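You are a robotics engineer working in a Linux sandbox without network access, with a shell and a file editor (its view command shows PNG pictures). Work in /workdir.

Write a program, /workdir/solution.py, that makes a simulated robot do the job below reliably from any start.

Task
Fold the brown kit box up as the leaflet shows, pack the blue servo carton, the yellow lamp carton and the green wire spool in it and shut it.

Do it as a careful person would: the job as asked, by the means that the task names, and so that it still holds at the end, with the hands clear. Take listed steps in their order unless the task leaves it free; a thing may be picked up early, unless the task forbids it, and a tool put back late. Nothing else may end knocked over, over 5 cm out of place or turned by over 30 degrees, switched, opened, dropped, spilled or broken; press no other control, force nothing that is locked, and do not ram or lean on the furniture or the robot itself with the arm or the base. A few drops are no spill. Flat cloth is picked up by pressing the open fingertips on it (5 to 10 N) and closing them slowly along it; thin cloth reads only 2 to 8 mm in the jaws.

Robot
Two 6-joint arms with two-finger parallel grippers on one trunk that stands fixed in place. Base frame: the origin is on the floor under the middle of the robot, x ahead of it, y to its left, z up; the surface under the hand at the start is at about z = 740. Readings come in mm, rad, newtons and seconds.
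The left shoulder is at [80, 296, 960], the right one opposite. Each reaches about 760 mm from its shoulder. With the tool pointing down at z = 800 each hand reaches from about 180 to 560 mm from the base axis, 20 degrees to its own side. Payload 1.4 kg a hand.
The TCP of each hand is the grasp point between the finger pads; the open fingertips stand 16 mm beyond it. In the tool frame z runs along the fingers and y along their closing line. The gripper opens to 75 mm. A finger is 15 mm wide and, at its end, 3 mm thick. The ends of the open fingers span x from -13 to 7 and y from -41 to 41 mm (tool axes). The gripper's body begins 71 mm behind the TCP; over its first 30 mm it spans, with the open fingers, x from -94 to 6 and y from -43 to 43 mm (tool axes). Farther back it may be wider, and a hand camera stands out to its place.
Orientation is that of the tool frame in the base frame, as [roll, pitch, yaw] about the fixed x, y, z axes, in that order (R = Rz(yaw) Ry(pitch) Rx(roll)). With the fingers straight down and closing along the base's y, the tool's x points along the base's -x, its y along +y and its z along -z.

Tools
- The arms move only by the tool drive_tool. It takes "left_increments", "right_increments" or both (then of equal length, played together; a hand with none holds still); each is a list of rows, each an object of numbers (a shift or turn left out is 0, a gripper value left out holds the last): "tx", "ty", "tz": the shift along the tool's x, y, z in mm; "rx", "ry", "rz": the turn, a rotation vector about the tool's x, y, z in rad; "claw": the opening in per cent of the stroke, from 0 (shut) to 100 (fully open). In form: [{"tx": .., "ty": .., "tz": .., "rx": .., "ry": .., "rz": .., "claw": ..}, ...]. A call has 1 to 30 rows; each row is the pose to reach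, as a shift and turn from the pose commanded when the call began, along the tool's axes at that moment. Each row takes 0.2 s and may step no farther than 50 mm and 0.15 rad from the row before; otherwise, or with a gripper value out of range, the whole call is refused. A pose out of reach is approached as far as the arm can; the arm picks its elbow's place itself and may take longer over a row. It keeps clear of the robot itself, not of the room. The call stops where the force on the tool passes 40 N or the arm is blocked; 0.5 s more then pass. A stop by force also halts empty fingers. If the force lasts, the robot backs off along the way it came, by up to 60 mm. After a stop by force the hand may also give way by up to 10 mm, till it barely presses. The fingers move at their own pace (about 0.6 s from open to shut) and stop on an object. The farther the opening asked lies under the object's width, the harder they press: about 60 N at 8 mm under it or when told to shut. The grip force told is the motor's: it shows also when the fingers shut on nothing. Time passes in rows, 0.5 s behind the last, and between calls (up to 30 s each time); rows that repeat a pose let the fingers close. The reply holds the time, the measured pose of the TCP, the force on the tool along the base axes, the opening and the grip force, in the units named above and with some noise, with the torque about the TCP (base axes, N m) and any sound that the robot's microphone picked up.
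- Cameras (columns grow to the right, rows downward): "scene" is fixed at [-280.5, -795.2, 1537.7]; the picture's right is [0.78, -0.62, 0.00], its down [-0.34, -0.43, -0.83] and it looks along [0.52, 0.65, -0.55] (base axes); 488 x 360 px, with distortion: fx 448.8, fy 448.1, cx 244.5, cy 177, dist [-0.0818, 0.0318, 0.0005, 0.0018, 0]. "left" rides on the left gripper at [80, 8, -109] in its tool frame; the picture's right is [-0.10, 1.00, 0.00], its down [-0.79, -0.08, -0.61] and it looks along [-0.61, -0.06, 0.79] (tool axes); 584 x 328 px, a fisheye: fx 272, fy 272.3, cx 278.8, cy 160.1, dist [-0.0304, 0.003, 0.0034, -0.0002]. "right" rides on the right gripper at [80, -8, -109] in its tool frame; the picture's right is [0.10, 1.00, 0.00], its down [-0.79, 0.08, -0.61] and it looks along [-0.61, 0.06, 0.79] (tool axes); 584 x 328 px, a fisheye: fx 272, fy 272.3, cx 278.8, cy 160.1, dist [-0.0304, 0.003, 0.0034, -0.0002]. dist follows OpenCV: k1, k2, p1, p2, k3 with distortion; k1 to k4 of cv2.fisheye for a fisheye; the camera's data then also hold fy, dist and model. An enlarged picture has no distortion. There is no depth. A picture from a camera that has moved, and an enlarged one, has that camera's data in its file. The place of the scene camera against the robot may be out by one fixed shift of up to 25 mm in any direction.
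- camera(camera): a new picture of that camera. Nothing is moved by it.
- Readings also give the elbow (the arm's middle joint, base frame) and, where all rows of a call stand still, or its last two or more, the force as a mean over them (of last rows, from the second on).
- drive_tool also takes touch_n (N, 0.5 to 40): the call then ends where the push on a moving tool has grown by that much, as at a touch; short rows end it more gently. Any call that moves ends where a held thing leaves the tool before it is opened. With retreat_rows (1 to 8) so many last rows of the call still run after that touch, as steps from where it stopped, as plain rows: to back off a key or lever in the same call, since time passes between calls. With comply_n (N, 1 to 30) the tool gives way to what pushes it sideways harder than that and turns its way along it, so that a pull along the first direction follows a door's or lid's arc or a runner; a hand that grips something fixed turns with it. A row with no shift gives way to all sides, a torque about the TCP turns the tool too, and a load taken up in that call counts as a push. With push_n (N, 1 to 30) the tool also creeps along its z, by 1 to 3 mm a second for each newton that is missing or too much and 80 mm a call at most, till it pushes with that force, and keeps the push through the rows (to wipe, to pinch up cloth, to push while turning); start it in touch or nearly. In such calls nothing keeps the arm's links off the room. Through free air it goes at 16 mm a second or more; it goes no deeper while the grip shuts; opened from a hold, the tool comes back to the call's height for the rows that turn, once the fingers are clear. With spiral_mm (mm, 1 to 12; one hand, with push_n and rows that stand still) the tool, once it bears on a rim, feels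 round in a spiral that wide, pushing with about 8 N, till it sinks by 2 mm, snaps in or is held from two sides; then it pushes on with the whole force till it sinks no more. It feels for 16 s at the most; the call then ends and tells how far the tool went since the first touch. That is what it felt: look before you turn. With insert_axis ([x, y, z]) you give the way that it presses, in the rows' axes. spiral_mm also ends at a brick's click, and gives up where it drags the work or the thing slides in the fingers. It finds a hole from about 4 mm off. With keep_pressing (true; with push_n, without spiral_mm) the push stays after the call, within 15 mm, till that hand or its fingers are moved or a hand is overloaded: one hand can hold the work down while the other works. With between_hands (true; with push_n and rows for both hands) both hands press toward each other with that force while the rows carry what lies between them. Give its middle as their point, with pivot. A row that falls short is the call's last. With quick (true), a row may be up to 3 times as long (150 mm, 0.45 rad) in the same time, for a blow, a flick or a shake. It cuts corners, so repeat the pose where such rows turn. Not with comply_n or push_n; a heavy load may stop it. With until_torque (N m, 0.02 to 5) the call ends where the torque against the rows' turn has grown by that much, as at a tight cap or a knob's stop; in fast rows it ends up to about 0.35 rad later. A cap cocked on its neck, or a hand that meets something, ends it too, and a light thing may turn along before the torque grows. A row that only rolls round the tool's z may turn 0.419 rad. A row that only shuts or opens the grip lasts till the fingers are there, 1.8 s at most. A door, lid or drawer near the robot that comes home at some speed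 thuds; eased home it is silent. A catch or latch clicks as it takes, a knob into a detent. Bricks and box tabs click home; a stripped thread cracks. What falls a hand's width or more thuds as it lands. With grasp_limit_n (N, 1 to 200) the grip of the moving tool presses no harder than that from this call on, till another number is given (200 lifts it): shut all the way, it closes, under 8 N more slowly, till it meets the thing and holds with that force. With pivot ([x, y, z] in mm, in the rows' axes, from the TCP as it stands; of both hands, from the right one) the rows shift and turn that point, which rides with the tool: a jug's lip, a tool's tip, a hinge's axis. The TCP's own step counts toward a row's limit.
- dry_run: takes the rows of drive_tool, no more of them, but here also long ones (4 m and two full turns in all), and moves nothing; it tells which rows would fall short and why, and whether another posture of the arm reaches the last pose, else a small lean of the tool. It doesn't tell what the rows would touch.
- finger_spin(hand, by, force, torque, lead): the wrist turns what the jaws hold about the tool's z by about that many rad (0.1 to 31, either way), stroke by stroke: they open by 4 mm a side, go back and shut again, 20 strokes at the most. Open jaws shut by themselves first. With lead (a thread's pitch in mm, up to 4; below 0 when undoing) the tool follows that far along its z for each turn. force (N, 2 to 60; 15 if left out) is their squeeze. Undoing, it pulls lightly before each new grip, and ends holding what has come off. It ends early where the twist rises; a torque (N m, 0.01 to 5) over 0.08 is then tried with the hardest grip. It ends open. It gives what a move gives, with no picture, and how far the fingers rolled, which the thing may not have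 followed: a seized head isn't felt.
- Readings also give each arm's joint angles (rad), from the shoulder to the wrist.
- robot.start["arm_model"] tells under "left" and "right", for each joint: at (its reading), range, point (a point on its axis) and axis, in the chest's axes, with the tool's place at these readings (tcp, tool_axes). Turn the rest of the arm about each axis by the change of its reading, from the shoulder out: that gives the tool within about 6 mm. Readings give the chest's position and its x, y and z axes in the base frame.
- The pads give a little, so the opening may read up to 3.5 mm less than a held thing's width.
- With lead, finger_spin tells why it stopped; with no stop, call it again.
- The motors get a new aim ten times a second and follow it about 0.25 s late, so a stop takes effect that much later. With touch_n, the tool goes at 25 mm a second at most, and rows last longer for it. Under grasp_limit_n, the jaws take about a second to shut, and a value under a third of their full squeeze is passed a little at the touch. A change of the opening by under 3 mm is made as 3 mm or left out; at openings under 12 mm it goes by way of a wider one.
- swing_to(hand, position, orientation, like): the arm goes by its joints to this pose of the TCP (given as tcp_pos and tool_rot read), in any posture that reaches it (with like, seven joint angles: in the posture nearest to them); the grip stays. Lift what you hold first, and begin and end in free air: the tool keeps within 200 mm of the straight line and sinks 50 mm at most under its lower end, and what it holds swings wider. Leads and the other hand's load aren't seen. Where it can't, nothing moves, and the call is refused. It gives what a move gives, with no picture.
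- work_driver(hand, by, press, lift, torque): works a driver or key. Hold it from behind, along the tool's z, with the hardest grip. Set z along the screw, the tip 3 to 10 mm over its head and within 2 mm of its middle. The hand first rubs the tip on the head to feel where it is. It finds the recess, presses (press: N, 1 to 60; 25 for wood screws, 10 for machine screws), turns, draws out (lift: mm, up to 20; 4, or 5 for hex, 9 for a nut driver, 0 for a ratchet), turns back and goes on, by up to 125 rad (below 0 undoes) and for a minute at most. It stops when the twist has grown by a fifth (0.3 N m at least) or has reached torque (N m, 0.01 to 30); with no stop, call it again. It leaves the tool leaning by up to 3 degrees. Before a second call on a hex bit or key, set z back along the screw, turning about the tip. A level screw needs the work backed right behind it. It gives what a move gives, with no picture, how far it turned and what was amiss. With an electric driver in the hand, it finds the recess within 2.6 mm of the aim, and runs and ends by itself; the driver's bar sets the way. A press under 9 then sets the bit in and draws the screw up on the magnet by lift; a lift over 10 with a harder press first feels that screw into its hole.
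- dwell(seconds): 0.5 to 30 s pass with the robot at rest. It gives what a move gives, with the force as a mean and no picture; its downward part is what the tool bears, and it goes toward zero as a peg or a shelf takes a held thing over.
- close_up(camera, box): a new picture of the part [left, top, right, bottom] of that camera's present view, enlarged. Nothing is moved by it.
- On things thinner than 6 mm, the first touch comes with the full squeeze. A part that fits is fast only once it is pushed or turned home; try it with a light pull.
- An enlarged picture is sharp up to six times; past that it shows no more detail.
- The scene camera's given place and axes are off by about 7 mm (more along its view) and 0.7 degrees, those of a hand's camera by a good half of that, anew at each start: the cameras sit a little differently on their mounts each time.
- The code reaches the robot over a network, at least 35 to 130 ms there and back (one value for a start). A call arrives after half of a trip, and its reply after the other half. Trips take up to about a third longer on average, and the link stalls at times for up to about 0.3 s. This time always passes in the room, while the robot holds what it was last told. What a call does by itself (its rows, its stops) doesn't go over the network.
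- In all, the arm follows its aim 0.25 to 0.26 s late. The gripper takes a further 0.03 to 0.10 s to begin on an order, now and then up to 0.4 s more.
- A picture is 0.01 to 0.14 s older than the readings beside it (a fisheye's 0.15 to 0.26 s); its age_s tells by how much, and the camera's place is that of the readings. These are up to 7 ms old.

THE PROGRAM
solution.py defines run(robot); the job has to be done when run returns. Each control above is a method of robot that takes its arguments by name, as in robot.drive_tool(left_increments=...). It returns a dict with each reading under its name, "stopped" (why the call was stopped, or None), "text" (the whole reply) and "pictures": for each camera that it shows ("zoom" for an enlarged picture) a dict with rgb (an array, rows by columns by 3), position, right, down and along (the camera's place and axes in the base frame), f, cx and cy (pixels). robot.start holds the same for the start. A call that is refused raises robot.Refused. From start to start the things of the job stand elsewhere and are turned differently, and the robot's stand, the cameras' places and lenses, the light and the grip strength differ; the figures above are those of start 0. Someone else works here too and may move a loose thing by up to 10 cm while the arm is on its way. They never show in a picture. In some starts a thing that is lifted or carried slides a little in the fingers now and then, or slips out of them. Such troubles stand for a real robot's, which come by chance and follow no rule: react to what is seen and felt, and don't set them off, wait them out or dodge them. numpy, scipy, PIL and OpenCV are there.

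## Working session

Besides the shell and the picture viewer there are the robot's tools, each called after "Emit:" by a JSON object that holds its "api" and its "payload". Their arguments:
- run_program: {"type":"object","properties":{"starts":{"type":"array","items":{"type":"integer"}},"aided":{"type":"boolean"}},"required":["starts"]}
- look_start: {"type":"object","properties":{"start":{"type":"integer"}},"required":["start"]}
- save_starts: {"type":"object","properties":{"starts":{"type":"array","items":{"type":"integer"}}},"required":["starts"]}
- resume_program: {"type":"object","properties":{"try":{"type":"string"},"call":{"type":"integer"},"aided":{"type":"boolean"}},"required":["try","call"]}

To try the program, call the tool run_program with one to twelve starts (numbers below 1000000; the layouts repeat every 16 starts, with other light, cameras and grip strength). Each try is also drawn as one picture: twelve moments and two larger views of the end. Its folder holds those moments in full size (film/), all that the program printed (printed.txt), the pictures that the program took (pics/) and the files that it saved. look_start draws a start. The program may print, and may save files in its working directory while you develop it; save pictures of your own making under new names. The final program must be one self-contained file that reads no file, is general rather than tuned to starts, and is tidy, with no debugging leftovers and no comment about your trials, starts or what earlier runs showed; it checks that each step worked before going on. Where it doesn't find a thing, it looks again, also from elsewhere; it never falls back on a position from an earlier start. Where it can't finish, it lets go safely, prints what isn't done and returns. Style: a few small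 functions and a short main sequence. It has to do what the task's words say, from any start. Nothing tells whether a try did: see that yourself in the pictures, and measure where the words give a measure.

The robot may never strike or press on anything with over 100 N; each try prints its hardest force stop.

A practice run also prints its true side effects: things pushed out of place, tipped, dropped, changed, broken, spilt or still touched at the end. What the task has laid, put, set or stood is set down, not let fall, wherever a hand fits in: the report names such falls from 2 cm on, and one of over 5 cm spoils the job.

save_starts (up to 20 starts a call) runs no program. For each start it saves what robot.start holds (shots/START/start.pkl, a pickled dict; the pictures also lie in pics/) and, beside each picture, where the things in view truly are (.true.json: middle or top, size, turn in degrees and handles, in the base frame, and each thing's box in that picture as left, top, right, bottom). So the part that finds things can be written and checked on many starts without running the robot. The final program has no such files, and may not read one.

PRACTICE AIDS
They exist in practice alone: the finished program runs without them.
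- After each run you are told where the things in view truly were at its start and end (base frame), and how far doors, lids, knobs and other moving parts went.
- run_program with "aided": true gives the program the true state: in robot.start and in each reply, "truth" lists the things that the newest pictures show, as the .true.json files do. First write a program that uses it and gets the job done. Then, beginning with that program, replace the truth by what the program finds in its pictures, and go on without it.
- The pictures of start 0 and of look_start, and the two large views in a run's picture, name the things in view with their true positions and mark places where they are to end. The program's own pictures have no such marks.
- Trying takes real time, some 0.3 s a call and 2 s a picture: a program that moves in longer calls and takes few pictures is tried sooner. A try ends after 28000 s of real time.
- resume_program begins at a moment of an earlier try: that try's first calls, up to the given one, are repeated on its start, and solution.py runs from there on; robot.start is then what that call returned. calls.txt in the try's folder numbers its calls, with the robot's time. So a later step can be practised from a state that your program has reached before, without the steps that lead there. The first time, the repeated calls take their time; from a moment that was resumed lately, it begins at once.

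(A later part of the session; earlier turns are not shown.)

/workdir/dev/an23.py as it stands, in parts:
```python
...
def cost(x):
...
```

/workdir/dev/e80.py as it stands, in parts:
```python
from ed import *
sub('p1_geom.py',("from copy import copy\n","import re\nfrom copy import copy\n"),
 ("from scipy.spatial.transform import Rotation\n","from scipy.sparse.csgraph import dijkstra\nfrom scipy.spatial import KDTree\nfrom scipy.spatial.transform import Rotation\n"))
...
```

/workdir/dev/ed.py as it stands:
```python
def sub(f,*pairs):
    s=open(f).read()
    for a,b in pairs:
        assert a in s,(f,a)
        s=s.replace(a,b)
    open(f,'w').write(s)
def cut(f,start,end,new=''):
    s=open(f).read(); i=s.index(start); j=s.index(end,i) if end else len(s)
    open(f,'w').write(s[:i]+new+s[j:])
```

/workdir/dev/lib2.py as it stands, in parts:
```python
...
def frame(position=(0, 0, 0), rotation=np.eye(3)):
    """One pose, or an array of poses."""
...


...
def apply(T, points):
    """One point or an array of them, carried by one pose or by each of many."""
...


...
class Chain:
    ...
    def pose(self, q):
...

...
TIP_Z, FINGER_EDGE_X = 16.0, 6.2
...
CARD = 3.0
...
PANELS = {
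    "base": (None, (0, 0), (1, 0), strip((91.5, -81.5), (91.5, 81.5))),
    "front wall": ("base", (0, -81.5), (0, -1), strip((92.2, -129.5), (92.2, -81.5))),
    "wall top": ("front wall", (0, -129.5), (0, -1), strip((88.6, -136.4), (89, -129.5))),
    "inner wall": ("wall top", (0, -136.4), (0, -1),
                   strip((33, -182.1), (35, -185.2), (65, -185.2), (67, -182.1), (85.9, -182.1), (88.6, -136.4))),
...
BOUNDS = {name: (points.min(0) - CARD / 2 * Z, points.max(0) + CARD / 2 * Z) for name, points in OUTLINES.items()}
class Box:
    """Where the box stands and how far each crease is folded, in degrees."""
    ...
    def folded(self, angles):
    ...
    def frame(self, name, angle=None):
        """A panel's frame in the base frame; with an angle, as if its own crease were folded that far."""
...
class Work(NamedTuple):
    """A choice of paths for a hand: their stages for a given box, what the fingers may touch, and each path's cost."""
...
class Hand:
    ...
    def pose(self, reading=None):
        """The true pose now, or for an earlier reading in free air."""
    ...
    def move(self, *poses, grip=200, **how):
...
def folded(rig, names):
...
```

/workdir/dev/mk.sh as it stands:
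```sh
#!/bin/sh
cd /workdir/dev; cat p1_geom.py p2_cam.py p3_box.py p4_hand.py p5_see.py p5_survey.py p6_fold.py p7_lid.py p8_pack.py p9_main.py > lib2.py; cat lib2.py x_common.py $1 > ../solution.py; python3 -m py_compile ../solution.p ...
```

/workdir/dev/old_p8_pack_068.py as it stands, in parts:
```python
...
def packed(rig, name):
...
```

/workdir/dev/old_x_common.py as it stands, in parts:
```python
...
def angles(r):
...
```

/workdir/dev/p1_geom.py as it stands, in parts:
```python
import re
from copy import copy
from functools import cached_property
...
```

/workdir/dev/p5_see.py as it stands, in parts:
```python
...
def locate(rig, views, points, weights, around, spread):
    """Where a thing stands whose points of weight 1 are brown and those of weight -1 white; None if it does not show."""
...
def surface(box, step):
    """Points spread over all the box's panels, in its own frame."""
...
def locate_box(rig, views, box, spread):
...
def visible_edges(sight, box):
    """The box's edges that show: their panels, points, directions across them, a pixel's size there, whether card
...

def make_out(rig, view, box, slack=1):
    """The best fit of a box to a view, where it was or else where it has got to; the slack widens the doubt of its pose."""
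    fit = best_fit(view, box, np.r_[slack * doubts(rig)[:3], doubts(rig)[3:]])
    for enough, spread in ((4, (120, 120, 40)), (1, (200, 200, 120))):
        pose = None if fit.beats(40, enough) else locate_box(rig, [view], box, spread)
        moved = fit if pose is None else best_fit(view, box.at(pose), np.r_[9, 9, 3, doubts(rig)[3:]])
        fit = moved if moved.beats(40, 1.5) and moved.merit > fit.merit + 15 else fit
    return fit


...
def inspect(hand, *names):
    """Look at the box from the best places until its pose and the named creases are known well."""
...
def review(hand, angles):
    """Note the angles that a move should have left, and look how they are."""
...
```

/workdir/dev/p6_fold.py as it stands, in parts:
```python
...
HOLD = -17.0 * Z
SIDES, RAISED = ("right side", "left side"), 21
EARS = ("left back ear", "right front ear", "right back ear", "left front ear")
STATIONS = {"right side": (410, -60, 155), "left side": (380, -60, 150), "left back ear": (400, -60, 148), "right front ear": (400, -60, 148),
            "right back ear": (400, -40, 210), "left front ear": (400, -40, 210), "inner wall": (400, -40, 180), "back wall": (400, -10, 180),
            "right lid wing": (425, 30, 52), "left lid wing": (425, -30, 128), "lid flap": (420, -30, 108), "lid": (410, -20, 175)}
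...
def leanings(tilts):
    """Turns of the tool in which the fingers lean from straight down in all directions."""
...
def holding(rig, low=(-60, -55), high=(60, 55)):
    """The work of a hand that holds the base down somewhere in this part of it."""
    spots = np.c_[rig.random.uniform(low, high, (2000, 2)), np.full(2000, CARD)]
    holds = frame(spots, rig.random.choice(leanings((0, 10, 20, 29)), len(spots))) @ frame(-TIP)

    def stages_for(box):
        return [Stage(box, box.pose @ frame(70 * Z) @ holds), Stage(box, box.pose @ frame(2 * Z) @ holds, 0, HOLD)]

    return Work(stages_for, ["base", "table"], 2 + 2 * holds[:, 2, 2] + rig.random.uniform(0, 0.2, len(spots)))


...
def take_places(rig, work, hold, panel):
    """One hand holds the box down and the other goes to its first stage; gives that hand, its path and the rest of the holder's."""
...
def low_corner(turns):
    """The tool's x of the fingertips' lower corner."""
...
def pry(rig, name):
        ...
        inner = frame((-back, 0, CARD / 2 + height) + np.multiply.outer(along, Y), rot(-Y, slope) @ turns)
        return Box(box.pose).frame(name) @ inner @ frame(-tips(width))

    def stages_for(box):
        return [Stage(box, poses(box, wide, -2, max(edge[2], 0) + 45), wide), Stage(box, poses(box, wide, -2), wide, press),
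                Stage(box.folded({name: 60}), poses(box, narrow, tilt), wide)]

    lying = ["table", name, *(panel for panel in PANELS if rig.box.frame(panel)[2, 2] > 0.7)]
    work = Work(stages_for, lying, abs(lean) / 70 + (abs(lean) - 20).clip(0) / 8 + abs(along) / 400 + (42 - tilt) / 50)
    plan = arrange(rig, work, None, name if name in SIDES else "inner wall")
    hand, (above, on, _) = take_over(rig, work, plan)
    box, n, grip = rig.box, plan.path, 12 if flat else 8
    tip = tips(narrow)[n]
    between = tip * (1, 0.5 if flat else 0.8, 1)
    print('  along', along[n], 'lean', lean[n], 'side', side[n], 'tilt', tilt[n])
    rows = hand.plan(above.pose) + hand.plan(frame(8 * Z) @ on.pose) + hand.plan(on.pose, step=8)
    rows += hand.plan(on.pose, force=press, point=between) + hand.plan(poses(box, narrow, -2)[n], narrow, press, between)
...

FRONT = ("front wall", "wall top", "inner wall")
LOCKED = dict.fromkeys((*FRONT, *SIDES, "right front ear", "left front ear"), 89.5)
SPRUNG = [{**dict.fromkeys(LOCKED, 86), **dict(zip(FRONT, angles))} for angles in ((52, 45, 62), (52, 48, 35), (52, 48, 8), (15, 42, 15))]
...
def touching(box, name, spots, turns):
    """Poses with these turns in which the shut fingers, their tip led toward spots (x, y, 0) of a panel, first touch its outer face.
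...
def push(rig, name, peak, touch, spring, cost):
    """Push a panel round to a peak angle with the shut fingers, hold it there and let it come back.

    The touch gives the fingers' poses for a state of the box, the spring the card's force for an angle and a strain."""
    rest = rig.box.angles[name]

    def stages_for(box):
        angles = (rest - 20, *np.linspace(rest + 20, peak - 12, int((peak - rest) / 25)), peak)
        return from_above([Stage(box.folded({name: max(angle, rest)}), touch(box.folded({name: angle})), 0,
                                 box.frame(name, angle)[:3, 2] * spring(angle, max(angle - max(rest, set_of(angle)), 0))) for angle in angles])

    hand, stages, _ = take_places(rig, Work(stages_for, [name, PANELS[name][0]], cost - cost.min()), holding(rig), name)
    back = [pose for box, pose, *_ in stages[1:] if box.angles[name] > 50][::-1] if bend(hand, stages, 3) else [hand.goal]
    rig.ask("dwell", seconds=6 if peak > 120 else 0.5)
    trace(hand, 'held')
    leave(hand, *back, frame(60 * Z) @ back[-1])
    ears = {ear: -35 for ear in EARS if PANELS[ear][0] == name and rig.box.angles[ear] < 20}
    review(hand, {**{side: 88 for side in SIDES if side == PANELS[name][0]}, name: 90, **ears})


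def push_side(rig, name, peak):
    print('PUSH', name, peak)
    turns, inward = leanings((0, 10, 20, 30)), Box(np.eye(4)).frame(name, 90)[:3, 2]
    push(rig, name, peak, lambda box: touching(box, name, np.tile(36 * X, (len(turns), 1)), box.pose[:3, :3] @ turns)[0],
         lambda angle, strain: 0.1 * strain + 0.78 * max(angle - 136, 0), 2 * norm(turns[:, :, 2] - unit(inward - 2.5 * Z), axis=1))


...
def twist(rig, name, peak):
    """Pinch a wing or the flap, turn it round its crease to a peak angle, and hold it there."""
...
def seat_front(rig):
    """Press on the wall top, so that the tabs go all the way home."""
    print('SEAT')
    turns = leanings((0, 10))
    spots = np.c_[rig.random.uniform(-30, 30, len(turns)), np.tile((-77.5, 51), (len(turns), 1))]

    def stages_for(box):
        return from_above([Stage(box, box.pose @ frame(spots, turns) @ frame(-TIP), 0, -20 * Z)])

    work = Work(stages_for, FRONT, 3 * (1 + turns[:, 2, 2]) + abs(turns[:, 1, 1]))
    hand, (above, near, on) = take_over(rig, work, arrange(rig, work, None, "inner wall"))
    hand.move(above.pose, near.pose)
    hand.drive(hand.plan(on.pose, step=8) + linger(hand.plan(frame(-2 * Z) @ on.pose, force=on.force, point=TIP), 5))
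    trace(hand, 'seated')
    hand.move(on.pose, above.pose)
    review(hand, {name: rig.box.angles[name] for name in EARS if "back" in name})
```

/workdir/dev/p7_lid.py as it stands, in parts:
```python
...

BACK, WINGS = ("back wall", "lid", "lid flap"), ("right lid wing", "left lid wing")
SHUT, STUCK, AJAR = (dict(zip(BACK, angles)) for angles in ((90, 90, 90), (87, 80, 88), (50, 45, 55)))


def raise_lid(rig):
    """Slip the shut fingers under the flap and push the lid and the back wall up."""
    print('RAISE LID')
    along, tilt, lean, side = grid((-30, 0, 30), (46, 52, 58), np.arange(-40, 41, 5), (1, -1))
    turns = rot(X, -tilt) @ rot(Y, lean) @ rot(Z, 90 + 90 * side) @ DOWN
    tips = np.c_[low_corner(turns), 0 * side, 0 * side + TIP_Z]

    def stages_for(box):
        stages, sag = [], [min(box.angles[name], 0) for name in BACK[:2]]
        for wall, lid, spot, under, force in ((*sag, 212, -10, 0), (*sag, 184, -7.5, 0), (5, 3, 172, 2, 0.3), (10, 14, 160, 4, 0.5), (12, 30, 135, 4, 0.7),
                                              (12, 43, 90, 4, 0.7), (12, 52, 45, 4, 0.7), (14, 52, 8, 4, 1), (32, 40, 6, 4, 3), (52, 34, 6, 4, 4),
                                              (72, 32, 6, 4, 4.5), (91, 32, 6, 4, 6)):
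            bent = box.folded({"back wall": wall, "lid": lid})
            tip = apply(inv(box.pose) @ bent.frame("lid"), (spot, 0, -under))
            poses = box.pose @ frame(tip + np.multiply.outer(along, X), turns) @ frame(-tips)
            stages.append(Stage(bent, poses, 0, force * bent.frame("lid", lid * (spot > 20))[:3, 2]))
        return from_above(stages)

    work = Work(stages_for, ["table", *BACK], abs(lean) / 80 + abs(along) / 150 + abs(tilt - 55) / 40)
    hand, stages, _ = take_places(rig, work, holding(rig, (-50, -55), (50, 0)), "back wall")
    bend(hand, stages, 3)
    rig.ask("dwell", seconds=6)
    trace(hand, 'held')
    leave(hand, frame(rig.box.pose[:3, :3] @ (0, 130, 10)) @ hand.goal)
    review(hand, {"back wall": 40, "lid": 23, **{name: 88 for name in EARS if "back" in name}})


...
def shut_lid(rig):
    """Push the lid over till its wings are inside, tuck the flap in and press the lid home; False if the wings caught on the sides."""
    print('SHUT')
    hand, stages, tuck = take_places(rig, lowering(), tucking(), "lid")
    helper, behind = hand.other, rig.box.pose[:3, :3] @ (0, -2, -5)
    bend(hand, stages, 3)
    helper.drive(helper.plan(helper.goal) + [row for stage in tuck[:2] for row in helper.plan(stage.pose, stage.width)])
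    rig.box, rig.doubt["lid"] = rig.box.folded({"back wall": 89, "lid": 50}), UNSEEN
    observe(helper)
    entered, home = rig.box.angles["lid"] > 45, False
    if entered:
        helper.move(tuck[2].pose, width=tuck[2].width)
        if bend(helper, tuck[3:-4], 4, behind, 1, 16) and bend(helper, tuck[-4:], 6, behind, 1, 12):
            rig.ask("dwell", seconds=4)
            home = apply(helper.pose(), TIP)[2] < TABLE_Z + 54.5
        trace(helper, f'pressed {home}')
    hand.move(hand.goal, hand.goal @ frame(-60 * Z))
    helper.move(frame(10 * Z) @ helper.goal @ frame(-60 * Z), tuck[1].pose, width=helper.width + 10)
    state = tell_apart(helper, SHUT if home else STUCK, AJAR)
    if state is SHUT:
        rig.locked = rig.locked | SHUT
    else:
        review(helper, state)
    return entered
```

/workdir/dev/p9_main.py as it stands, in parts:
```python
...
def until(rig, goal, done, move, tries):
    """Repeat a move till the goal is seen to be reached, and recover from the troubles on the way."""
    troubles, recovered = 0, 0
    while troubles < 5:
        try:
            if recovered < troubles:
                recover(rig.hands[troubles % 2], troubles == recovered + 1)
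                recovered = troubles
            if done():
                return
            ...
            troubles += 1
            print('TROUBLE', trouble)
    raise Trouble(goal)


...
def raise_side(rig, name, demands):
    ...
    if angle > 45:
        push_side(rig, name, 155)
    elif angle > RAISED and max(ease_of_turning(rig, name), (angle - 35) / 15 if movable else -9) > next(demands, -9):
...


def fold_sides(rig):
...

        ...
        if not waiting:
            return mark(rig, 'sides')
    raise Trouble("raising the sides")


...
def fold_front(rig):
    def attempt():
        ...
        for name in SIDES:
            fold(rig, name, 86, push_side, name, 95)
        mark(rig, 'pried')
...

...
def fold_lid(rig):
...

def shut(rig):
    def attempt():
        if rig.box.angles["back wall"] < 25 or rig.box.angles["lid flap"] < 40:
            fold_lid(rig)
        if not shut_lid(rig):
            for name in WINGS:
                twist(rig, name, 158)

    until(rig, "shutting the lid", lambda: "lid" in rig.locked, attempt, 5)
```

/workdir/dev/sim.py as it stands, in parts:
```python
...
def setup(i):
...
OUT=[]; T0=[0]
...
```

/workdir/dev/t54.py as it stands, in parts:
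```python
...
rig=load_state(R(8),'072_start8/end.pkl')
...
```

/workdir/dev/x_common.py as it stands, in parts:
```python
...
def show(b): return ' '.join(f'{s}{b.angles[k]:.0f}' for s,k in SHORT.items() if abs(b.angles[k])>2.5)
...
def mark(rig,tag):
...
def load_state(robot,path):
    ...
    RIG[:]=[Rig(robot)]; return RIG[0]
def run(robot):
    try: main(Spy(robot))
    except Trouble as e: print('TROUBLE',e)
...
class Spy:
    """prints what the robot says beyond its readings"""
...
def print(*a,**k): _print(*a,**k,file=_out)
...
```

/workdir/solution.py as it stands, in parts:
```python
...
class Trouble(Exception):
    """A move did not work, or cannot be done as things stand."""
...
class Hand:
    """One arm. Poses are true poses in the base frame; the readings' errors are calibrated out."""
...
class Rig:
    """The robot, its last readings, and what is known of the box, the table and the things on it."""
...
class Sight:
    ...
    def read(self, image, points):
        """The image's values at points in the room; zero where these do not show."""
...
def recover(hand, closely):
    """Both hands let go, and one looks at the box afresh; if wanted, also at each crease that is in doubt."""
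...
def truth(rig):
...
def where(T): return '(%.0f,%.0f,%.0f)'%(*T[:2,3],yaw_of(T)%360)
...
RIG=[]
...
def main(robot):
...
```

```bash
cd /workdir/dev; for f in p[1-9]_*.py; do cp $f old_${f%.py}_075.py; done
cat > e1.py <<'EOF'
from ed import *
sub('p6_fold.py',
 ("abs(along) / 400 + (42 - tilt) / 50)", "abs(along) / 400 + (42 - tilt) / 50 + (tilt < 28))"),
 ('''    """The work of a hand that holds the base down somewhere in this part of it."""
    spots = np.c_[rig.random.uniform(low, high, (2000, 2)), np.full(2000, CARD)]
''','''    """The work of a hand that holds the base down somewhere in this part of it; once items lie there, it holds the wall top."""
    spots = rig.random.uniform(*(WALL_TOP if rig.packed else ((*low, CARD), (*high, CARD))), (2000, 3))
'''),
 ('''    return Work(stages_for, ["base", "table"], 2 + 2 * holds[:, 2, 2] + rig.random.uniform(0, 0.2, len(spots)))
''','''    cost = 2 + 2 * holds[:, 2, 2] + (abs(holds[:, 1, 1]) / 2 if rig.packed else rig.random.uniform(0, 0.2, len(spots)))
    return Work(stages_for, FRONT if rig.packed else ["base", "table"], cost)
'''),
 ('''SIDES, RAISED = ("right side", "left side"), 21
''','''SIDES, RAISED = ("right side", "left side"), 21
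FRONT, WALL_TOP = ("front wall", "wall top", "inner wall"), np.array([(-60, -77.5, 51), (60, -77.5, 51)])
BACK, WINGS = ("back wall", "lid", "lid flap"), ("right lid wing", "left lid wing")
'''),
 ('''FRONT = ("front wall", "wall top", "inner wall")
LOCKED''','LOCKED'),
 ('''    spots = np.c_[rig.random.uniform(-30, 30, len(turns)), np.tile((-77.5, 51), (len(turns), 1))]
''','''    spots = rig.random.uniform(*WALL_TOP * (0.5, 1, 1), (len(turns), 3))
'''),
 ('''    hand, stages, _ = take_places(rig, Work(stages_for, [name, PANELS[name][0]], cost - cost.min()), holding(rig), name)
''','''    work = Work(stages_for, [name, PANELS[name][0]], cost - cost.min())
    hand, stages, _ = take_places(rig, work, holding(rig), "lid" if name in WINGS else name)
'''),
 ('''def push_side(rig, name, peak):
    print('PUSH', name, peak)
    turns, inward = leanings((0, 10, 20, 30)), Box(np.eye(4)).frame(name, 90)[:3, 2]
    push(rig, name, peak, lambda box: touching(box, name, np.tile(36 * X, (len(turns), 1)), box.pose[:3, :3] @ turns)[0],
''','''def push_in(rig, name, peak):
    """Push a side or a wing toward the box's middle."""
    print('PUSH', name, peak)
    turns, inward = leanings((0, 10, 20, 30)), Box(np.eye(4)).frame(name, 90)[:3, 2]
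    spots = np.tile(0.75 * BOUNDS[name][1] * X, (len(turns), 1))
    push(rig, name, peak, lambda box: touching(box, name, spots, box.pose[:3, :3] @ turns)[0],
'''))
sub('p7_lid.py',
 ('''BACK, WINGS = ("back wall", "lid", "lid flap"), ("right lid wing", "left lid wing")
''',''),
 ('''    """Slip the shut fingers under the flap and push the lid and the back wall up."""''',
  '''    """Slip the shut fingers under the flap and push the lid and the back wall up. A flap too steep for that is stroked down first."""'''),
 ('''    tips = np.c_[low_corner(turns), 0 * side, 0 * side + TIP_Z]

    def stages_for(box):
        stages, sag = [], [min(box.angles[name], 0) for name in BACK[:2]]
        for wall, lid, spot, under, force in ((*sag, 212, -10, 0), (*sag, 184, -7.5, 0), (5, 3, 172, 2, 0.3), (10, 14, 160, 4, 0.5), (12, 30, 135, 4, 0.7),
                                              (12, 43, 90, 4, 0.7), (12, 52, 45, 4, 0.7), (14, 52, 8, 4, 1), (32, 40, 6, 4, 3), (52, 34, 6, 4, 4),
                                              (72, 32, 6, 4, 4.5), (91, 32, 6, 4, 6)):
''','''    tips, steep = np.c_[low_corner(turns), 0 * side, 0 * side + TIP_Z], int(rig.box.angles["lid flap"] > 48)

    def stages_for(box):
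        stages, sag = [], [min(box.angles[name], 0) for name in BACK[:2]]
        low = [(150, -9), (165, -6), (185, -6)] * steep + [(212, -10), (184, -7.5)]
        for wall, lid, spot, under, force in (*((*sag, *tip, 0) for tip in low), *LIFT):
'''),
 ('''    review(hand, {"back wall": 40, "lid": 23, **{name: 88 for name in EARS if "back" in name}})''',
  '''    review(hand, {"back wall": 40, "lid": 23, **dict([("lid flap", 28)] * steep), **{name: 88 for name in EARS if "back" in name}})'''),
 ('''

def raise_lid(rig):''','''# Creases of the back wall and the lid; how far along the lid and under it the fingertips are; their push.
LIFT = ((5, 3, 172, 2, 0.3), (10, 14, 160, 4, 0.5), (12, 30, 135, 4, 0.7), (12, 43, 90, 4, 0.7), (12, 52, 45, 4, 0.7),
        (14, 52, 8, 4, 1), (32, 40, 6, 4, 3), (52, 34, 6, 4, 4), (72, 32, 6, 4, 4.5), (91, 32, 6, 4, 6))


def raise_lid(rig):'''),
 ("    hand.move(hand.goal, hand.goal @ frame(-60 * Z))","    hand.move(hand.pose(), hand.pose() @ frame(-60 * Z))"))
sub('p9_main.py',
 ("push_side(rig, name, 155)","push_in(rig, name, 155)"),("86, push_side, name, 95)","86, push_in, name, 95)"),
 ('''def shut(rig):
    def attempt():
        if rig.box.angles["back wall"] < 25 or rig.box.angles["lid flap"] < 40:
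            fold_lid(rig)
        if not shut_lid(rig):
            for name in WINGS:
                twist(rig, name, 158)

    until(rig, "shutting the lid", lambda: "lid" in rig.locked, attempt, 5)
''','''def shut(rig):
    """Wings that stand too far out, or have caught on the sides, are pushed in; if they catch again, they are creased harder."""
    def attempt():
        if rig.box.angles["back wall"] < 25 or rig.box.angles["lid flap"] < 40:
            fold_lid(rig)
        rig.doubt |= dict.fromkeys(WINGS, 8)
        inspect(rig.hands[0], *WINGS)
        for name in sorted(WINGS, key=rig.box.angles.get):
            if sum(caught) > 1 and rig.box.angles[name] < 90:
                twist(rig, name, 158)
            elif rig.box.angles[name] < 85.5 + 8 * any(caught):
                push_in(rig, name, 115)
        caught.append(not shut_lid(rig))

    caught = []
    until(rig, "shutting the lid", lambda: "lid" in rig.locked, attempt, 6)
'''))
sub('p5_see.py',
 ('''def make_out(rig, view, box, slack=1):''','''def relocate(rig, view, box, spread):
    """Where the box has got to in a view, from its brown faces and the rim of its silhouette; None if it does not show."""
    _, points, across, _, on_card, _ = visible_edges(view, box)
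    inner, outer = (apply(inv(box.pose), (points + off * across)[~on_card][::2]) for off in (-5, 5))
    brown = np.vstack([surface(box, 21), inner])
    return locate(rig, [view], np.vstack([brown, outer]), np.repeat((1.0, -1.0), (len(brown), len(outer))), box.pose, spread)


def make_out(rig, view, box, slack=1):'''),
 ("else locate_box(rig, [view], box, spread)\n        moved","else relocate(rig, view, box, spread)\n        moved"))
EOF
python3 e1.py && ./mk.sh x24.py; grep -h "^MARK packed" ../runs/07[45]*/dev.txt | cut -c1-200; cat t54.py | head -30
```

```text
MARK packed 1581.7 (407,-17,175) fw90 wt90 iw90 bw40 l25 lf59 rs90 rfe90 rbe96 rlw90 ls90 lfe90 lbe91 llw89
MARK packed 1675.6 (409,-12,175) fw90 wt90 iw90 bw35 l24 lf57 rs90 rfe90 rbe92 rlw89 ls90 lfe90 lbe96 llw86
MARK packed 1622.1 (405,-12,176) fw90 wt90 iw90 bw38 l19 lf57 rs90 rfe90 rbe94 rlw91 ls90 lfe90 lbe97 llw90
MARK packed 1886.6 (407,-15,174) fw90 wt90 iw90 bw37 l24 lf60 rs90 rfe90 rbe99 rlw88 ls90 lfe90 lbe99 llw91
MARK packed 1648.2 (406,-16,175) fw90 wt90 iw90 bw40 l23 lf48 rs90 rfe90 rbe98 rlw85 ls90 lfe90 lbe92 llw91
MARK packed 1923.5 (404,-14,175) fw90 wt90 iw90 bw36 l22 lf56 rs90 rfe90 rbe99 rlw90 ls90 lfe90 lbe96 llw88
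MARK packed 1601.3 (406,-13,175) fw90 wt90 iw90 bw35 l21 lf55 rs90 rfe90 rbe99 rlw90 ls90 lfe90 lbe92 llw90
MARK packed 1945.0 (408,-16,175) fw90 wt90 iw90 bw39 l19 lf57 rs90 rfe90 rbe97 rlw91 ls90 lfe90 lbe97 llw90
MARK packed 2476.8 (390,-13,177) fw90 wt90 iw90 bw39 l25 lf56 rs90 rfe90 rbe92 rlw92 ls90 lfe90 lbe92 llw90
MARK packed 1805.8 (400,-47,181) fw90 wt90 iw90 bw37 l13 lf64 rs90 rfe90 rbe94 rlw90 ls90 lfe90 lbe93 llw92
MARK packed 1862.5 (406,-11,175) fw90 wt90 iw90 bw40 l21 lf62 rs90 rfe90 rbe99 rlw87 ls90 lfe90 lbe92 llw89
MARK packed 1568.6 (405,-14,175) fw90 wt90 iw90 bw40 l24 lf67 rs90 rfe90 rbe96 rlw89 ls90 lfe90 lbe89 llw90
MARK packed 1735.1 (407,-13,175) fw90 wt90 iw90 bw39 l23 lf67 rs90 rfe90 rbe96 rlw91 ls90 lfe90 lbe93 llw92
MARK packed 1750.5 (398,-26,177) fw90 wt90 iw90 bw38 l18 lf60 rs90 rfe90 rbe94 rlw88 ls90 lfe90 lbe91 llw91
MARK packed 1790.4 (410,-18,175) fw90 wt90 iw90 bw37 l24 lf58 rs90 rfe90 rbe96 rlw89 ls90 lfe90 lbe94 llw88
MARK packed 1600.1 (405,-18,173) fw90 wt90 iw90 bw39 l22 lf61 rs90 rfe90 rbe93 rlw80 ls90 lfe90 lbe95 llw90
MARK packed 1533.8 (409,-15,174) fw90 wt90 iw90 bw40 l23 lf63 rs90 rfe90 rbe93 rlw90 ls90 lfe90 lbe89 llw90
from top import *
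import time
class R(Fake):
    def dwell(s,**k): return s.start
rig=load_state(R(8),'072_start8/end.pkl')
print(where(rig.box.pose),show(rig.box),where(rig.edge),where(rig.things['leaflet'].pose@inv(LEAFLET_LEAN)))
class Stop(Exception): pass
def tp(rig,work,hold,panel):
    st=np.array(STATIONS[panel]); offs=rig.random.normal(0,(45,70,20),(600,3))*np.linspace(0,2,600)[:,None]
    free,over=room_at(rig,st+offs); print('free',(free>14).sum(),'here',room_at(rig,place_of(rig.box)))
    stages=work.stages_for(rig.box); ims=[drig(rig,'now')]
    for n in np.flatnonzero(free>14)[:60]:
        pose=level(*(st+offs[n]),TABLE_Z)
        moved=[s._replace(box=s.box.at(pose),pose=pose@inv(rig.box.pose)@s.pose) for s in stages]
        p=share_out(rig,moved,work,hold,-3)
        print((st+offs[n]).round(),free[n].round(),round(p.merit,2),way_to(rig,st+offs[n]) is not None if p.hand else '',end=' | ')
    im=drig(rig,'station'); dbox(im,rig.box.at(level(*st,740)),(0,0,255)); cv2.imwrite('/workdir/v/a.png',cv2.resize(np.hstack([ims[0],im]),None,fx=1.5,fy=1.5))
    raise Stop
S.take_places=tp
try: S.twist(rig,'left lid wing',154)
except Stop: pass
```

```bash
cd /workdir/dev; export OMP_NUM_THREADS=1
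cat > t82.py <<'EOF'
from sim import *
class R(Fake):
    def dwell(s,**k): return s.start
for run in sys.argv[1:]:
    OUT.clear()
    old=load_state(R(8),run+'/packed.pkl')
    rig=setup(int(run.split('start')[1])%16)
    rig.box,rig.things,rig.packed,rig.locked,rig.edge=old.box,old.things,old.packed,old.locked,old.edge
    t=time.process_time()
    for name in WINGS:
        rig.box=rig.box.folded({name:80})
        try: S.push_in(rig,name,115)
        except Trouble as e: OUT.append(f'FAIL {e}')
    print(run,round(time.process_time()-t)); print('\n'.join(OUT))
EOF
(python3 t82.py 075_start25 075_start13 > t82a.txt 2>&1 &) ; python3 t82.py 075_start19 075_start12; sleep 5; cat t82a.txt
```

```text
075_start19 6
PUSH right lid wing 115
  plan (407,-13,175) 0.55 right way None
  hold left [  30.8 -103.3    0.9] [0.23, 0.22, -0.95]
  work right [[0.5, 0.87, 0.0], [-0.3, 0.17, -0.94], [123.69, 145.38, 144.04]]
PUSH left lid wing 115
  plan (407,-13,175) -0.58 right way [[403.0, -27.0, 171.0]]
SLIDE [ -4. -14.  -4.] right side left 0.97
  plan (403,-27,171) -0.23 right way None
  hold left [  61.2 -104.1    1.6] [0.09, 0.09, -0.99]
  work right [[0.49, 0.86, -0.15], [-0.15, -0.09, -0.98], [-134.51, 159.16, 139.47]]
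075_start12 1
PUSH right lid wing 115
  plan (400,-47,181) 0.16 right way None
  hold left [  44.6 -123.5   -1.6] [0.14, 0.2, -0.97]
  work right [[0.5, 0.86, 0.09], [-0.09, 0.15, -0.98], [124.14, 165.11, 135.04]]
PUSH left lid wing 115
  plan (400,-47,181) -0.21 right way None
  hold left [  66.3 -124.3   -4.8] [-0.07, 0.05, -1.0]
  work right [[-0.49, 0.85, 0.17], [-0.09, 0.15, -0.98], [-124.97, 166.71, 133.8]]
075_start25 7
PUSH right lid wing 115
  plan (405,-18,173) 0.61 right way None
  hold left [  29.  -101.2   -1.2] [0.14, 0.12, -0.98]
  work right [[-0.0, 1.0, 0.0], [-0.34, 0.0, -0.94], [115.94, 144.55, 146.25]]
PUSH left lid wing 115
  plan (405,-18,173) -0.41 right way [[402.0, -36.0, 169.0]]
SLIDE [ -3. -18.  -4.] right side right 0.97
  plan (402,-36,169) -0.1 right way None
  hold left [  64.1 -101.5    0.2] [0.09, 0.1, -0.99]
  work right [[0.49, 0.86, -0.15], [-0.15, -0.09, -0.98], [-134.63, 159.55, 139.4]]
075_start13 5
PUSH right lid wing 115
  plan (406,-11,175) 0.67 right way None
  hold left [  28.6 -101.4   -0. ] [0.14, 0.12, -0.98]
  work right [[0.47, 0.87, -0.17], [-0.34, 0.0, -0.94], [123.37, 147.96, 144.52]]
PUSH left lid wing 115
  plan (406,-11,175) -0.5 right way [[401.0, -21.0, 170.0]]
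SLIDE [ -5. -11.  -4.] right side right 0.96
  plan (401,-21,170) -0.14 right way None
  hold left [ 41.8 -94.6  -4.2] [0.03, -0.02, -1.0]
  work right [[0.5, 0.81, -0.3], [-0.0, -0.34, -0.94], [-124.9, 157.42, 142.19]]
```

```bash
cd /workdir/dev; export OMP_NUM_THREADS=1
cat > e2.py <<'EOF'
from ed import *
sub('p9_main.py',
 ("            print('TROUBLE', trouble)\n","            print('TROUBLE', trouble)\n            print(f\"Trouble with {goal}: {trouble}.\")\n"),
 ("    raise Trouble(goal)\n","    raise Trouble(f\"{goal} keeps failing\")\n"),
 ("            return mark(rig, 'sides')\n    raise Trouble(\"raising the sides\")","            mark(rig, 'sides')\n            return\n    raise Trouble(\"the sides do not stay up\")"))
open('p9_main.py','a').write('''

def withdraw(rig, letting_go):
    for step in [Hand.let_go] * letting_go + [Hand.park]:
        for hand in rig.hands:
            with suppress(Trouble):
                step(hand)


def run(robot):
    rig = Rig(robot)
    steps = {"finding the things": survey, "raising the sides": fold_sides, "locking the front wall": fold_front,
             "raising the lid": fold_lid, "packing the items": fill, "shutting the box": shut}
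    try:
        for name in [*steps]:
            steps[name](rig)
            del steps[name]
        print("The box is folded, packed and shut.")
    except Trouble as trouble:
        print(f"Stopped, since {trouble}. Not done: {', '.join(steps)}.")
    finally:
        withdraw(rig, bool(steps))
''')
sub('p1_geom.py',("import re\n",'''"""Fold the kit box from its blank, pack the two cartons and the spool, and shut it.

The box is modelled as panels hinged at their creases and is fitted to the hand cameras' pictures after every move.
The flat blank first serves as a target to calibrate the arms. Each move is planned for the hands that reach it best,
the box is slid where none does, and the move is repeated till its result is seen. Units: mm, degrees and N; joints in rad.
"""
import re
from contextlib import suppress
'''))
sub('x_common.py',("def run(robot):\n    try: main(Spy(robot))","real_run=run\ndef run(robot):\n    try: main(Spy(robot))"))
EOF
python3 e2.py
cat > clean.py <<'EOF'
"""build the final program: the parts without their debugging lines"""
import ast,re,sys
src=''.join(open(f'/workdir/dev/{n}.py').read() for n in 'p1_geom p2_cam p3_box p4_hand p5_see p5_survey p6_fold p7_lid p8_pack p9_main'.split())
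lines=src.split('\n'); drop=set()
def debug(n):
    if not(isinstance(n,ast.Expr) and isinstance(n.value,ast.Call) and isinstance(n.value.func,ast.Name)): return False
    return n.value.func.id in('trace','log_view','mark') or (n.value.func.id=='print' and ast.get_source_segment(src,n).startswith("print('"))
for n in ast.walk(ast.parse(src)):
    if debug(n): drop|=set(range(n.lineno-1,n.end_lineno))
out='\n'.join(l for k,l in enumerate(lines) if k not in drop)
tree=ast.parse(out)
open(sys.argv[1] if len(sys.argv)>1 else '/workdir/solution.py','w').write(out)
names=[n.id for n in ast.walk(tree) if isinstance(n,ast.Name) and isinstance(n.ctx,ast.Load)]+[n.attr for n in ast.walk(tree) if isinstance(n,ast.Attribute) and isinstance(n.ctx,ast.Load)]
defined={n.name for n in ast.walk(tree) if isinstance(n,(ast.FunctionDef,ast.ClassDef))}|{n.id for n in ast.walk(tree) if isinstance(n,ast.Name) and isinstance(n.ctx,ast.Store)}|{(a.asname or a.name) for n in ast.walk(tree) if isinstance(n,(ast.Import,ast.ImportFrom)) for a in n.names}
args={a.arg for n in ast.walk(tree) if isinstance(n,ast.arguments) for a in n.args+n.kwonlyargs+[x for x in(n.vararg,n.kwarg) if x]}|{n.name for n in ast.walk(tree) if isinstance(n,ast.ExceptHandler)}
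import builtins
print('unused:',sorted(defined-set(names)))
print('undefined:',sorted({n.id for n in ast.walk(tree) if isinstance(n,ast.Name)}-defined-args-set(dir(builtins))))
for f in ast.walk(tree):
    if isinstance(f,ast.FunctionDef):
        st={n.id for n in ast.walk(f) if isinstance(n,ast.Name) and isinstance(n.ctx,ast.Store)}|{a.arg for a in f.args.args}; ld={n.id for n in ast.walk(f) if isinstance(n,ast.Name) and isinstance(n.ctx,ast.Load)}
        if st-ld-{'_','self'}: print('unused in',f.name,st-ld-{'_'})
print(len(out.split('\n')),'lines; longest',max(map(len,out.split('\n'))))
EOF
python3 clean.py /workdir/dev/final.py; grep -n "print" final.py
```

```text
unused: ['_', 'run']
undefined: []
2168 lines; longest 168
2047:            print(f"Trouble with {goal}: {trouble}.")
2163:        print("The box is folded, packed and shut.")
2165:        print(f"Stopped, since {trouble}. Not done: {', '.join(steps)}.")
```

```bash
cd /workdir/dev; cat > x25.py <<'EOF'
_init=Rig.__init__
def init(s,robot): _init(s,robot); RIG[:]=[s]
Rig.__init__=init
_survey=survey
def survey(rig): _survey(rig); print('edge',where(rig.edge)); mark(rig,'surveyed')
def main(robot):
    real_run(robot)
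    print('DONE' if 'lid' in RIG[0].locked else 'FAILED',show(truth(RIG[0])))
EOF
cat x25.py - > x26.py <<'EOF'
_shut=shut
def shut(rig):
    for name in WINGS[::1 if rig.random.uniform()<.5 else -1][:1]:
        try: push_in(rig,name,115)
        except Trouble as e: print('TROUBLE forced',e); recover(rig.hands[0],True)
    _shut(rig)
EOF
./mk.sh x26.py; sed -i 's/int(rig.box.angles\["lid flap"\] > 48)/int(rig.box.angles["lid flap"] > 40)/' ../solution.py; grep -c '"lid flap"\] > 40' ../solution.py; export OMP_NUM_THREADS=1; timeout 400 python3 sim.py 3 | cut -c1-600
```

```text
1
3  PRrs:0.8r PRrs:0.8r PRrs:0.8r TUrs:0.1r PUrs:X>[417,-84,172]~:0.0l PRls:0.6r PRls:0.6r PRls:0.6r PRls:0.6r TUls:-1.1r>[382,-94,150]~:0.2r PUls:X>[376,-122,164]~:-0.3r PUlbe:-0.2r PUrfe:0.2l PUrbe:X>[331,-17,211]~:0.1r PUlfe:-0.2l PRiw:X>[389,-83,179]~:0.7r PRiw:0.7r PRiw:0.7r RO:-0.4l>[375,-74,163]~:-0.6l SE:1.0l PRlf:0.9r PRlf:0.9r PRlf:0.9r RAL:X>[400,-10,179]~:0.5r TWrlw:X>[431,1,53]~~:-0.3l TWllw:X>[432,-28,130]~~:0.4r TWlf:X>[441,-23,106]~:0.2l:X>[410,-20,175]~~:0.8r Tb-1.05L Ty-0.55 Tg0.57 PUrlw:0.8r SH:0.8r MARK end t904 cpu140
```

Emit:
{"api": "run_program", "payload": {"starts": [18,22,25,33,39,40,42,43,46,36,45,34], "aided": true}}

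```text
start 18: the program ran to its end; ended at 1714 s after 858 calls; force stops 0; side effects: none; picture: runs/076_start18/film.png
truly, at the start (base frame, mm): brown kit box middle [414.0, -106.0, 741.0], turned -162.0 degrees; blue servo carton middle [397.0, 198.0, 751.0], turned -97.0 degrees; brown kit box inside top [414.0, -108.0, 743.0], turned -162.0 degrees; yellow lamp carton middle [583.0, 174.0, 750.0], turned 151.0 degrees; green wire spool middle [484.0, 276.0, 751.0], turned 77.0 degrees; brown kit box right side middle [303.0, -141.0, 741.0], turned to 0.0 degrees (shut 90.0, open 0.0); brown kit box right front ear middle [271.0, -38.0, 741.0], turned to -0.0 degrees (shut 90.0, open 0.0); brown kit box right back ear middle [335.0, -241.0, 741.0], turned to 0.0 degrees (shut 90.0, open 0.0); brown kit box front wall middle [382.0, -5.0, 741.0], turned to -0.0 degrees (shut 90.0, open 0.0); brown kit box wall top middle [374.0, 21.0, 741.0], turned to -0.0 degrees (shut 90.0, open 0.0); brown kit box back wall middle [446.0, -207.0, 741.0], turned to -0.0 degrees (shut 90.0, open 0.0); brown kit box inner wall middle [366.0, 47.0, 741.0], turned to 0.0 degrees (shut 90.0, open 0.0); brown kit box left side middle [524.0, -71.0, 741.0], turned to 0.0 degrees (shut 90.0, open 0.0); brown kit box left front ear middle [492.0, 31.0, 741.0], turned to -0.0 degrees (shut 90.0, open 0.0); brown kit box right lid wing middle [376.0, -338.0, 741.0], turned to 0.0 degrees (shut 90.0, open 0.0); brown kit box left back ear middle [556.0, -172.0, 741.0], turned to 0.0 degrees (shut 90.0, open 0.0)
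truly, at the end (base frame, mm): brown kit box middle [410.0, -15.0, 741.0], turned 174.0 degrees; brown kit box inside top [410.0, -17.0, 743.0], turned 174.0 degrees; yellow lamp carton middle [371.0, -39.0, 753.0], turned 149.0 degrees; green wire spool middle [395.0, 15.0, 754.0], turned 22.0 degrees; brown kit box right back ear middle [338.0, -86.0, 766.0], turned to 89.4 degrees (shut 90.0, open 0.0); brown kit box back wall middle [402.0, -97.0, 766.0], turned to 87.5 degrees (shut 90.0, open 0.0); brown kit box wall top middle [419.0, 63.0, 789.0], turned to 93.5 degrees (shut 90.0, open 0.0); brown kit box left back ear middle [466.0, -100.0, 765.0], turned to 89.4 degrees (shut 90.0, open 0.0); brown kit box front wall middle [419.0, 66.0, 766.0], turned to 89.4 degrees (shut 90.0, open 0.0); brown kit box inner wall middle [418.0, 59.0, 765.0], turned to 85.7 degrees (shut 90.0, open 0.0)
truly, parts that move: brown kit box right side turns from 90 (shut) to 0 (open) degrees: 0 at the start, 0 to 160 on the way, 89.7 at the end; brown kit box right front ear turns from 90 (shut) to 0 (open) degrees: -0 at the start, -76 to 157 on the way, 89.6 at the end; brown kit box right back ear turns from 90 (shut) to 0 (open) degrees: 0 at the start, -75.9 to 160.4 on the way, 89.4 at the end; brown kit box front wall turns from 90 (shut) to 0 (open) degrees: -0 at the start, -0.3 to 90.6 on the way, 89.4 at the end; brown kit box wall top turns from 90 (shut) to 0 (open) degrees: -0 at the start, -0.1 to 98.2 on the way, 93.5 at the end; brown kit box back wall turns from 90 (shut) to 0 (open) degrees: -0 at the start, -0.7 to 90.7 on the way, 87.5 at the end; brown kit box inner wall turns from 90 (shut) to 0 (open) degrees: 0 at the start, -1.1 to 110.2 on the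 way, 85.7 at the end; brown kit box left side turns from 90 (shut) to 0 (open) degrees: 0 at the start, 0 to 158 on the way, 90 at the end

start 22: the program ran to its end; ended at 1749 s after 855 calls; force stops 0; side effects: none; picture: runs/076_start22/film.png
truly, at the start (base frame, mm): brown kit box middle [330.0, 0.0, 741.0], turned 154.0 degrees; blue servo carton middle [562.0, 170.0, 751.0], turned 124.0 degrees; brown kit box inside top [329.0, -1.0, 743.0], turned 154.0 degrees; yellow lamp carton middle [436.0, 298.0, 750.0], turned -97.0 degrees; green wire spool middle [446.0, 217.0, 751.0], turned -89.0 degrees; brown kit box back wall middle [283.0, -95.0, 741.0], turned to -0.0 degrees (shut 90.0, open 0.0); brown kit box right back ear middle [180.0, -43.0, 741.0], turned to 0.0 degrees (shut 90.0, open 0.0); brown kit box right side middle [226.0, 51.0, 741.0], turned to 0.0 degrees (shut 90.0, open 0.0); brown kit box inner wall middle [401.0, 144.0, 741.0], turned to 0.0 degrees (shut 90.0, open 0.0); brown kit box right front ear middle [274.0, 148.0, 741.0], turned to -0.0 degrees (shut 90.0, open 0.0); brown kit box lid middle [238.0, -185.0, 741.0], turned to 0.0 degrees (shut 90.0, open 0.0); brown kit box right lid wing middle [143.0, -141.0, 741.0], turned to 0.0 degrees (shut 90.0, open 0.0); brown kit box wall top middle [389.0, 119.0, 741.0], turned to -0.0 degrees (shut 90.0, open 0.0); brown kit box left back ear middle [387.0, -145.0, 741.0], turned to 0.0 degrees (shut 90.0, open 0.0); brown kit box left side middle [434.0, -51.0, 741.0], turned to 0.0 degrees (shut 90.0, open 0.0); brown kit box front wall middle [377.0, 95.0, 741.0], turned to -0.0 degrees (shut 90.0, open 0.0)
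truly, at the end (base frame, mm): brown kit box middle [407.0, -16.0, 741.0], turned 174.0 degrees; brown kit box inside top [406.0, -18.0, 743.0], turned 174.0 degrees; green wire spool middle [426.0, 13.0, 754.0], turned -114.0 degrees; brown kit box back wall middle [398.0, -98.0, 766.0], turned to 87.4 degrees (shut 90.0, open 0.0); brown kit box right front ear middle [353.0, 69.0, 766.0], turned to 89.6 degrees (shut 90.0, open 0.0); brown kit box wall top middle [415.0, 62.0, 790.0], turned to 89.7 degrees (shut 90.0, open 0.0); brown kit box front wall middle [415.0, 65.0, 766.0], turned to 89.4 degrees (shut 90.0, open 0.0); brown kit box inner wall middle [415.0, 58.0, 766.0], turned to 89.5 degrees (shut 90.0, open 0.0)
truly, parts that move: brown kit box back wall turns from 90 (shut) to 0 (open) degrees: -0 at the start, -0.4 to 90.7 on the way, 87.4 at the end; brown kit box right back ear turns from 90 (shut) to 0 (open) degrees: 0 at the start, -75.3 to 161.7 on the way, 89.4 at the end; brown kit box right side turns from 90 (shut) to 0 (open) degrees: 0 at the start, 0 to 159.9 on the way, 89.4 at the end; brown kit box inner wall turns from 90 (shut) to 0 (open) degrees: 0 at the start, 0 to 110.3 on the way, 89.5 at the end; brown kit box right front ear turns from 90 (shut) to 0 (open) degrees: -0 at the start, -75.3 to 159.1 on the way, 89.6 at the end; brown kit box lid turns from 90 (shut) to 0 (open) degrees: 0 at the start, -0.3 to 93.6 on the way, 93.6 at the end; brown kit box right lid wing turns from 90 (shut) to 0 (open) degrees: 0 at the start, 0 to 151.9 on the way, 89 at the end; brown kit box wall top turns from 90 (shut) to 0 (open) degrees: -0 at the start, -0 to 98.5 on the way, 89.7 at the end

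start 25: the program ran to its end; ended at 1594 s after 786 calls; force stops 0; side effects: none; picture: runs/076_start25/film.png
truly, at the start (base frame, mm): brown kit box middle [470.0, -26.0, 741.0], turned -171.0 degrees; blue servo carton middle [461.0, 300.0, 751.0], turned 50.0 degrees; brown kit box inside top [470.0, -27.0, 743.0], turned -171.0 degrees; yellow lamp carton middle [625.0, 320.0, 750.0], turned 55.0 degrees; green wire spool middle [596.0, 184.0, 751.0], turned -4.0 degrees; brown kit box right side middle [355.0, -43.0, 741.0], turned to 0.0 degrees (shut 90.0, open 0.0); brown kit box right front ear middle [339.0, 63.0, 741.0], turned to -0.0 degrees (shut 90.0, open 0.0); brown kit box right back ear middle [372.0, -147.0, 741.0], turned to 0.0 degrees (shut 90.0, open 0.0); brown kit box front wall middle [453.0, 79.0, 741.0], turned to -0.0 degrees (shut 90.0, open 0.0); brown kit box wall top middle [449.0, 106.0, 741.0], turned to -0.0 degrees (shut 90.0, open 0.0); brown kit box back wall middle [486.0, -130.0, 741.0], turned to -0.0 degrees (shut 90.0, open 0.0); brown kit box inner wall middle [445.0, 133.0, 741.0], turned to 0.0 degrees (shut 90.0, open 0.0); brown kit box right lid wing middle [398.0, -249.0, 741.0], turned to 0.0 degrees (shut 90.0, open 0.0); brown kit box lid middle [502.0, -229.0, 741.0], turned to 0.0 degrees (shut 90.0, open 0.0); brown kit box left side middle [584.0, -8.0, 741.0], turned to 0.0 degrees (shut 90.0, open 0.0); brown kit box left front ear middle [567.0, 99.0, 741.0], turned to -0.0 degrees (shut 90.0, open 0.0)
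truly, at the end (base frame, mm): brown kit box middle [398.0, -8.0, 741.0], turned 176.0 degrees; brown kit box inside top [398.0, -9.0, 743.0], turned 176.0 degrees; yellow lamp carton middle [356.0, -37.0, 753.0], turned -66.0 degrees; green wire spool middle [391.0, 21.0, 754.0], turned 49.0 degrees; folded orange t-shirt middle [41.0, 588.0, 771.0], turned 1.0 degrees; brown kit box right back ear middle [329.0, -82.0, 766.0], turned to 89.5 degrees (shut 90.0, open 0.0); brown kit box back wall middle [393.0, -90.0, 766.0], turned to 87.5 degrees (shut 90.0, open 0.0); brown kit box right front ear middle [341.0, 75.0, 766.0], turned to 89.6 degrees (shut 90.0, open 0.0); brown kit box wall top middle [404.0, 71.0, 790.0], turned to 89.1 degrees (shut 90.0, open 0.0); brown kit box front wall middle [404.0, 74.0, 766.0], turned to 89.4 degrees (shut 90.0, open 0.0); brown kit box left back ear middle [458.0, -90.0, 765.0], turned to 89.4 degrees (shut 90.0, open 0.0); brown kit box inner wall middle [403.0, 67.0, 766.0], turned to 90.0 degrees (shut 90.0, open 0.0); brown kit box lid flap middle [403.0, 63.0, 765.0], turned to 85.4 degrees (shut 90.0, open 0.0)
truly, parts that move: brown kit box right side turns from 90 (shut) to 0 (open) degrees: 0 at the start, 0 to 160.4 on the way, 89.5 at the end; brown kit box right front ear turns from 90 (shut) to 0 (open) degrees: -0 at the start, -77 to 169.5 on the way, 89.6 at the end; brown kit box right back ear turns from 90 (shut) to 0 (open) degrees: 0 at the start, -77.8 to 161.9 on the way, 89.5 at the end; brown kit box front wall turns from 90 (shut) to 0 (open) degrees: -0 at the start, -0.2 to 90.6 on the way, 89.4 at the end; brown kit box wall top turns from 90 (shut) to 0 (open) degrees: -0 at the start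, -0 to 98.4 on the way, 89.1 at the end; brown kit box back wall turns from 90 (shut) to 0 (open) degrees: -0 at the start, -1.2 to 90.7 on the way, 87.5 at the end; brown kit box inner wall turns from 90 (shut) to 0 (open) degrees: 0 at the start, -0.2 to 110.6 on the way, 90 at the end; brown kit box right lid wing turns from 90 (shut) to 0 (open) degrees: 0 at the start, 0 to 151.9 on the way, 87.8 at the end

start 33: the program ran to its end; ended at 1549 s after 785 calls; force stops 1, the hardest at 40 N; side effects: none; picture: runs/076_start33/film.png
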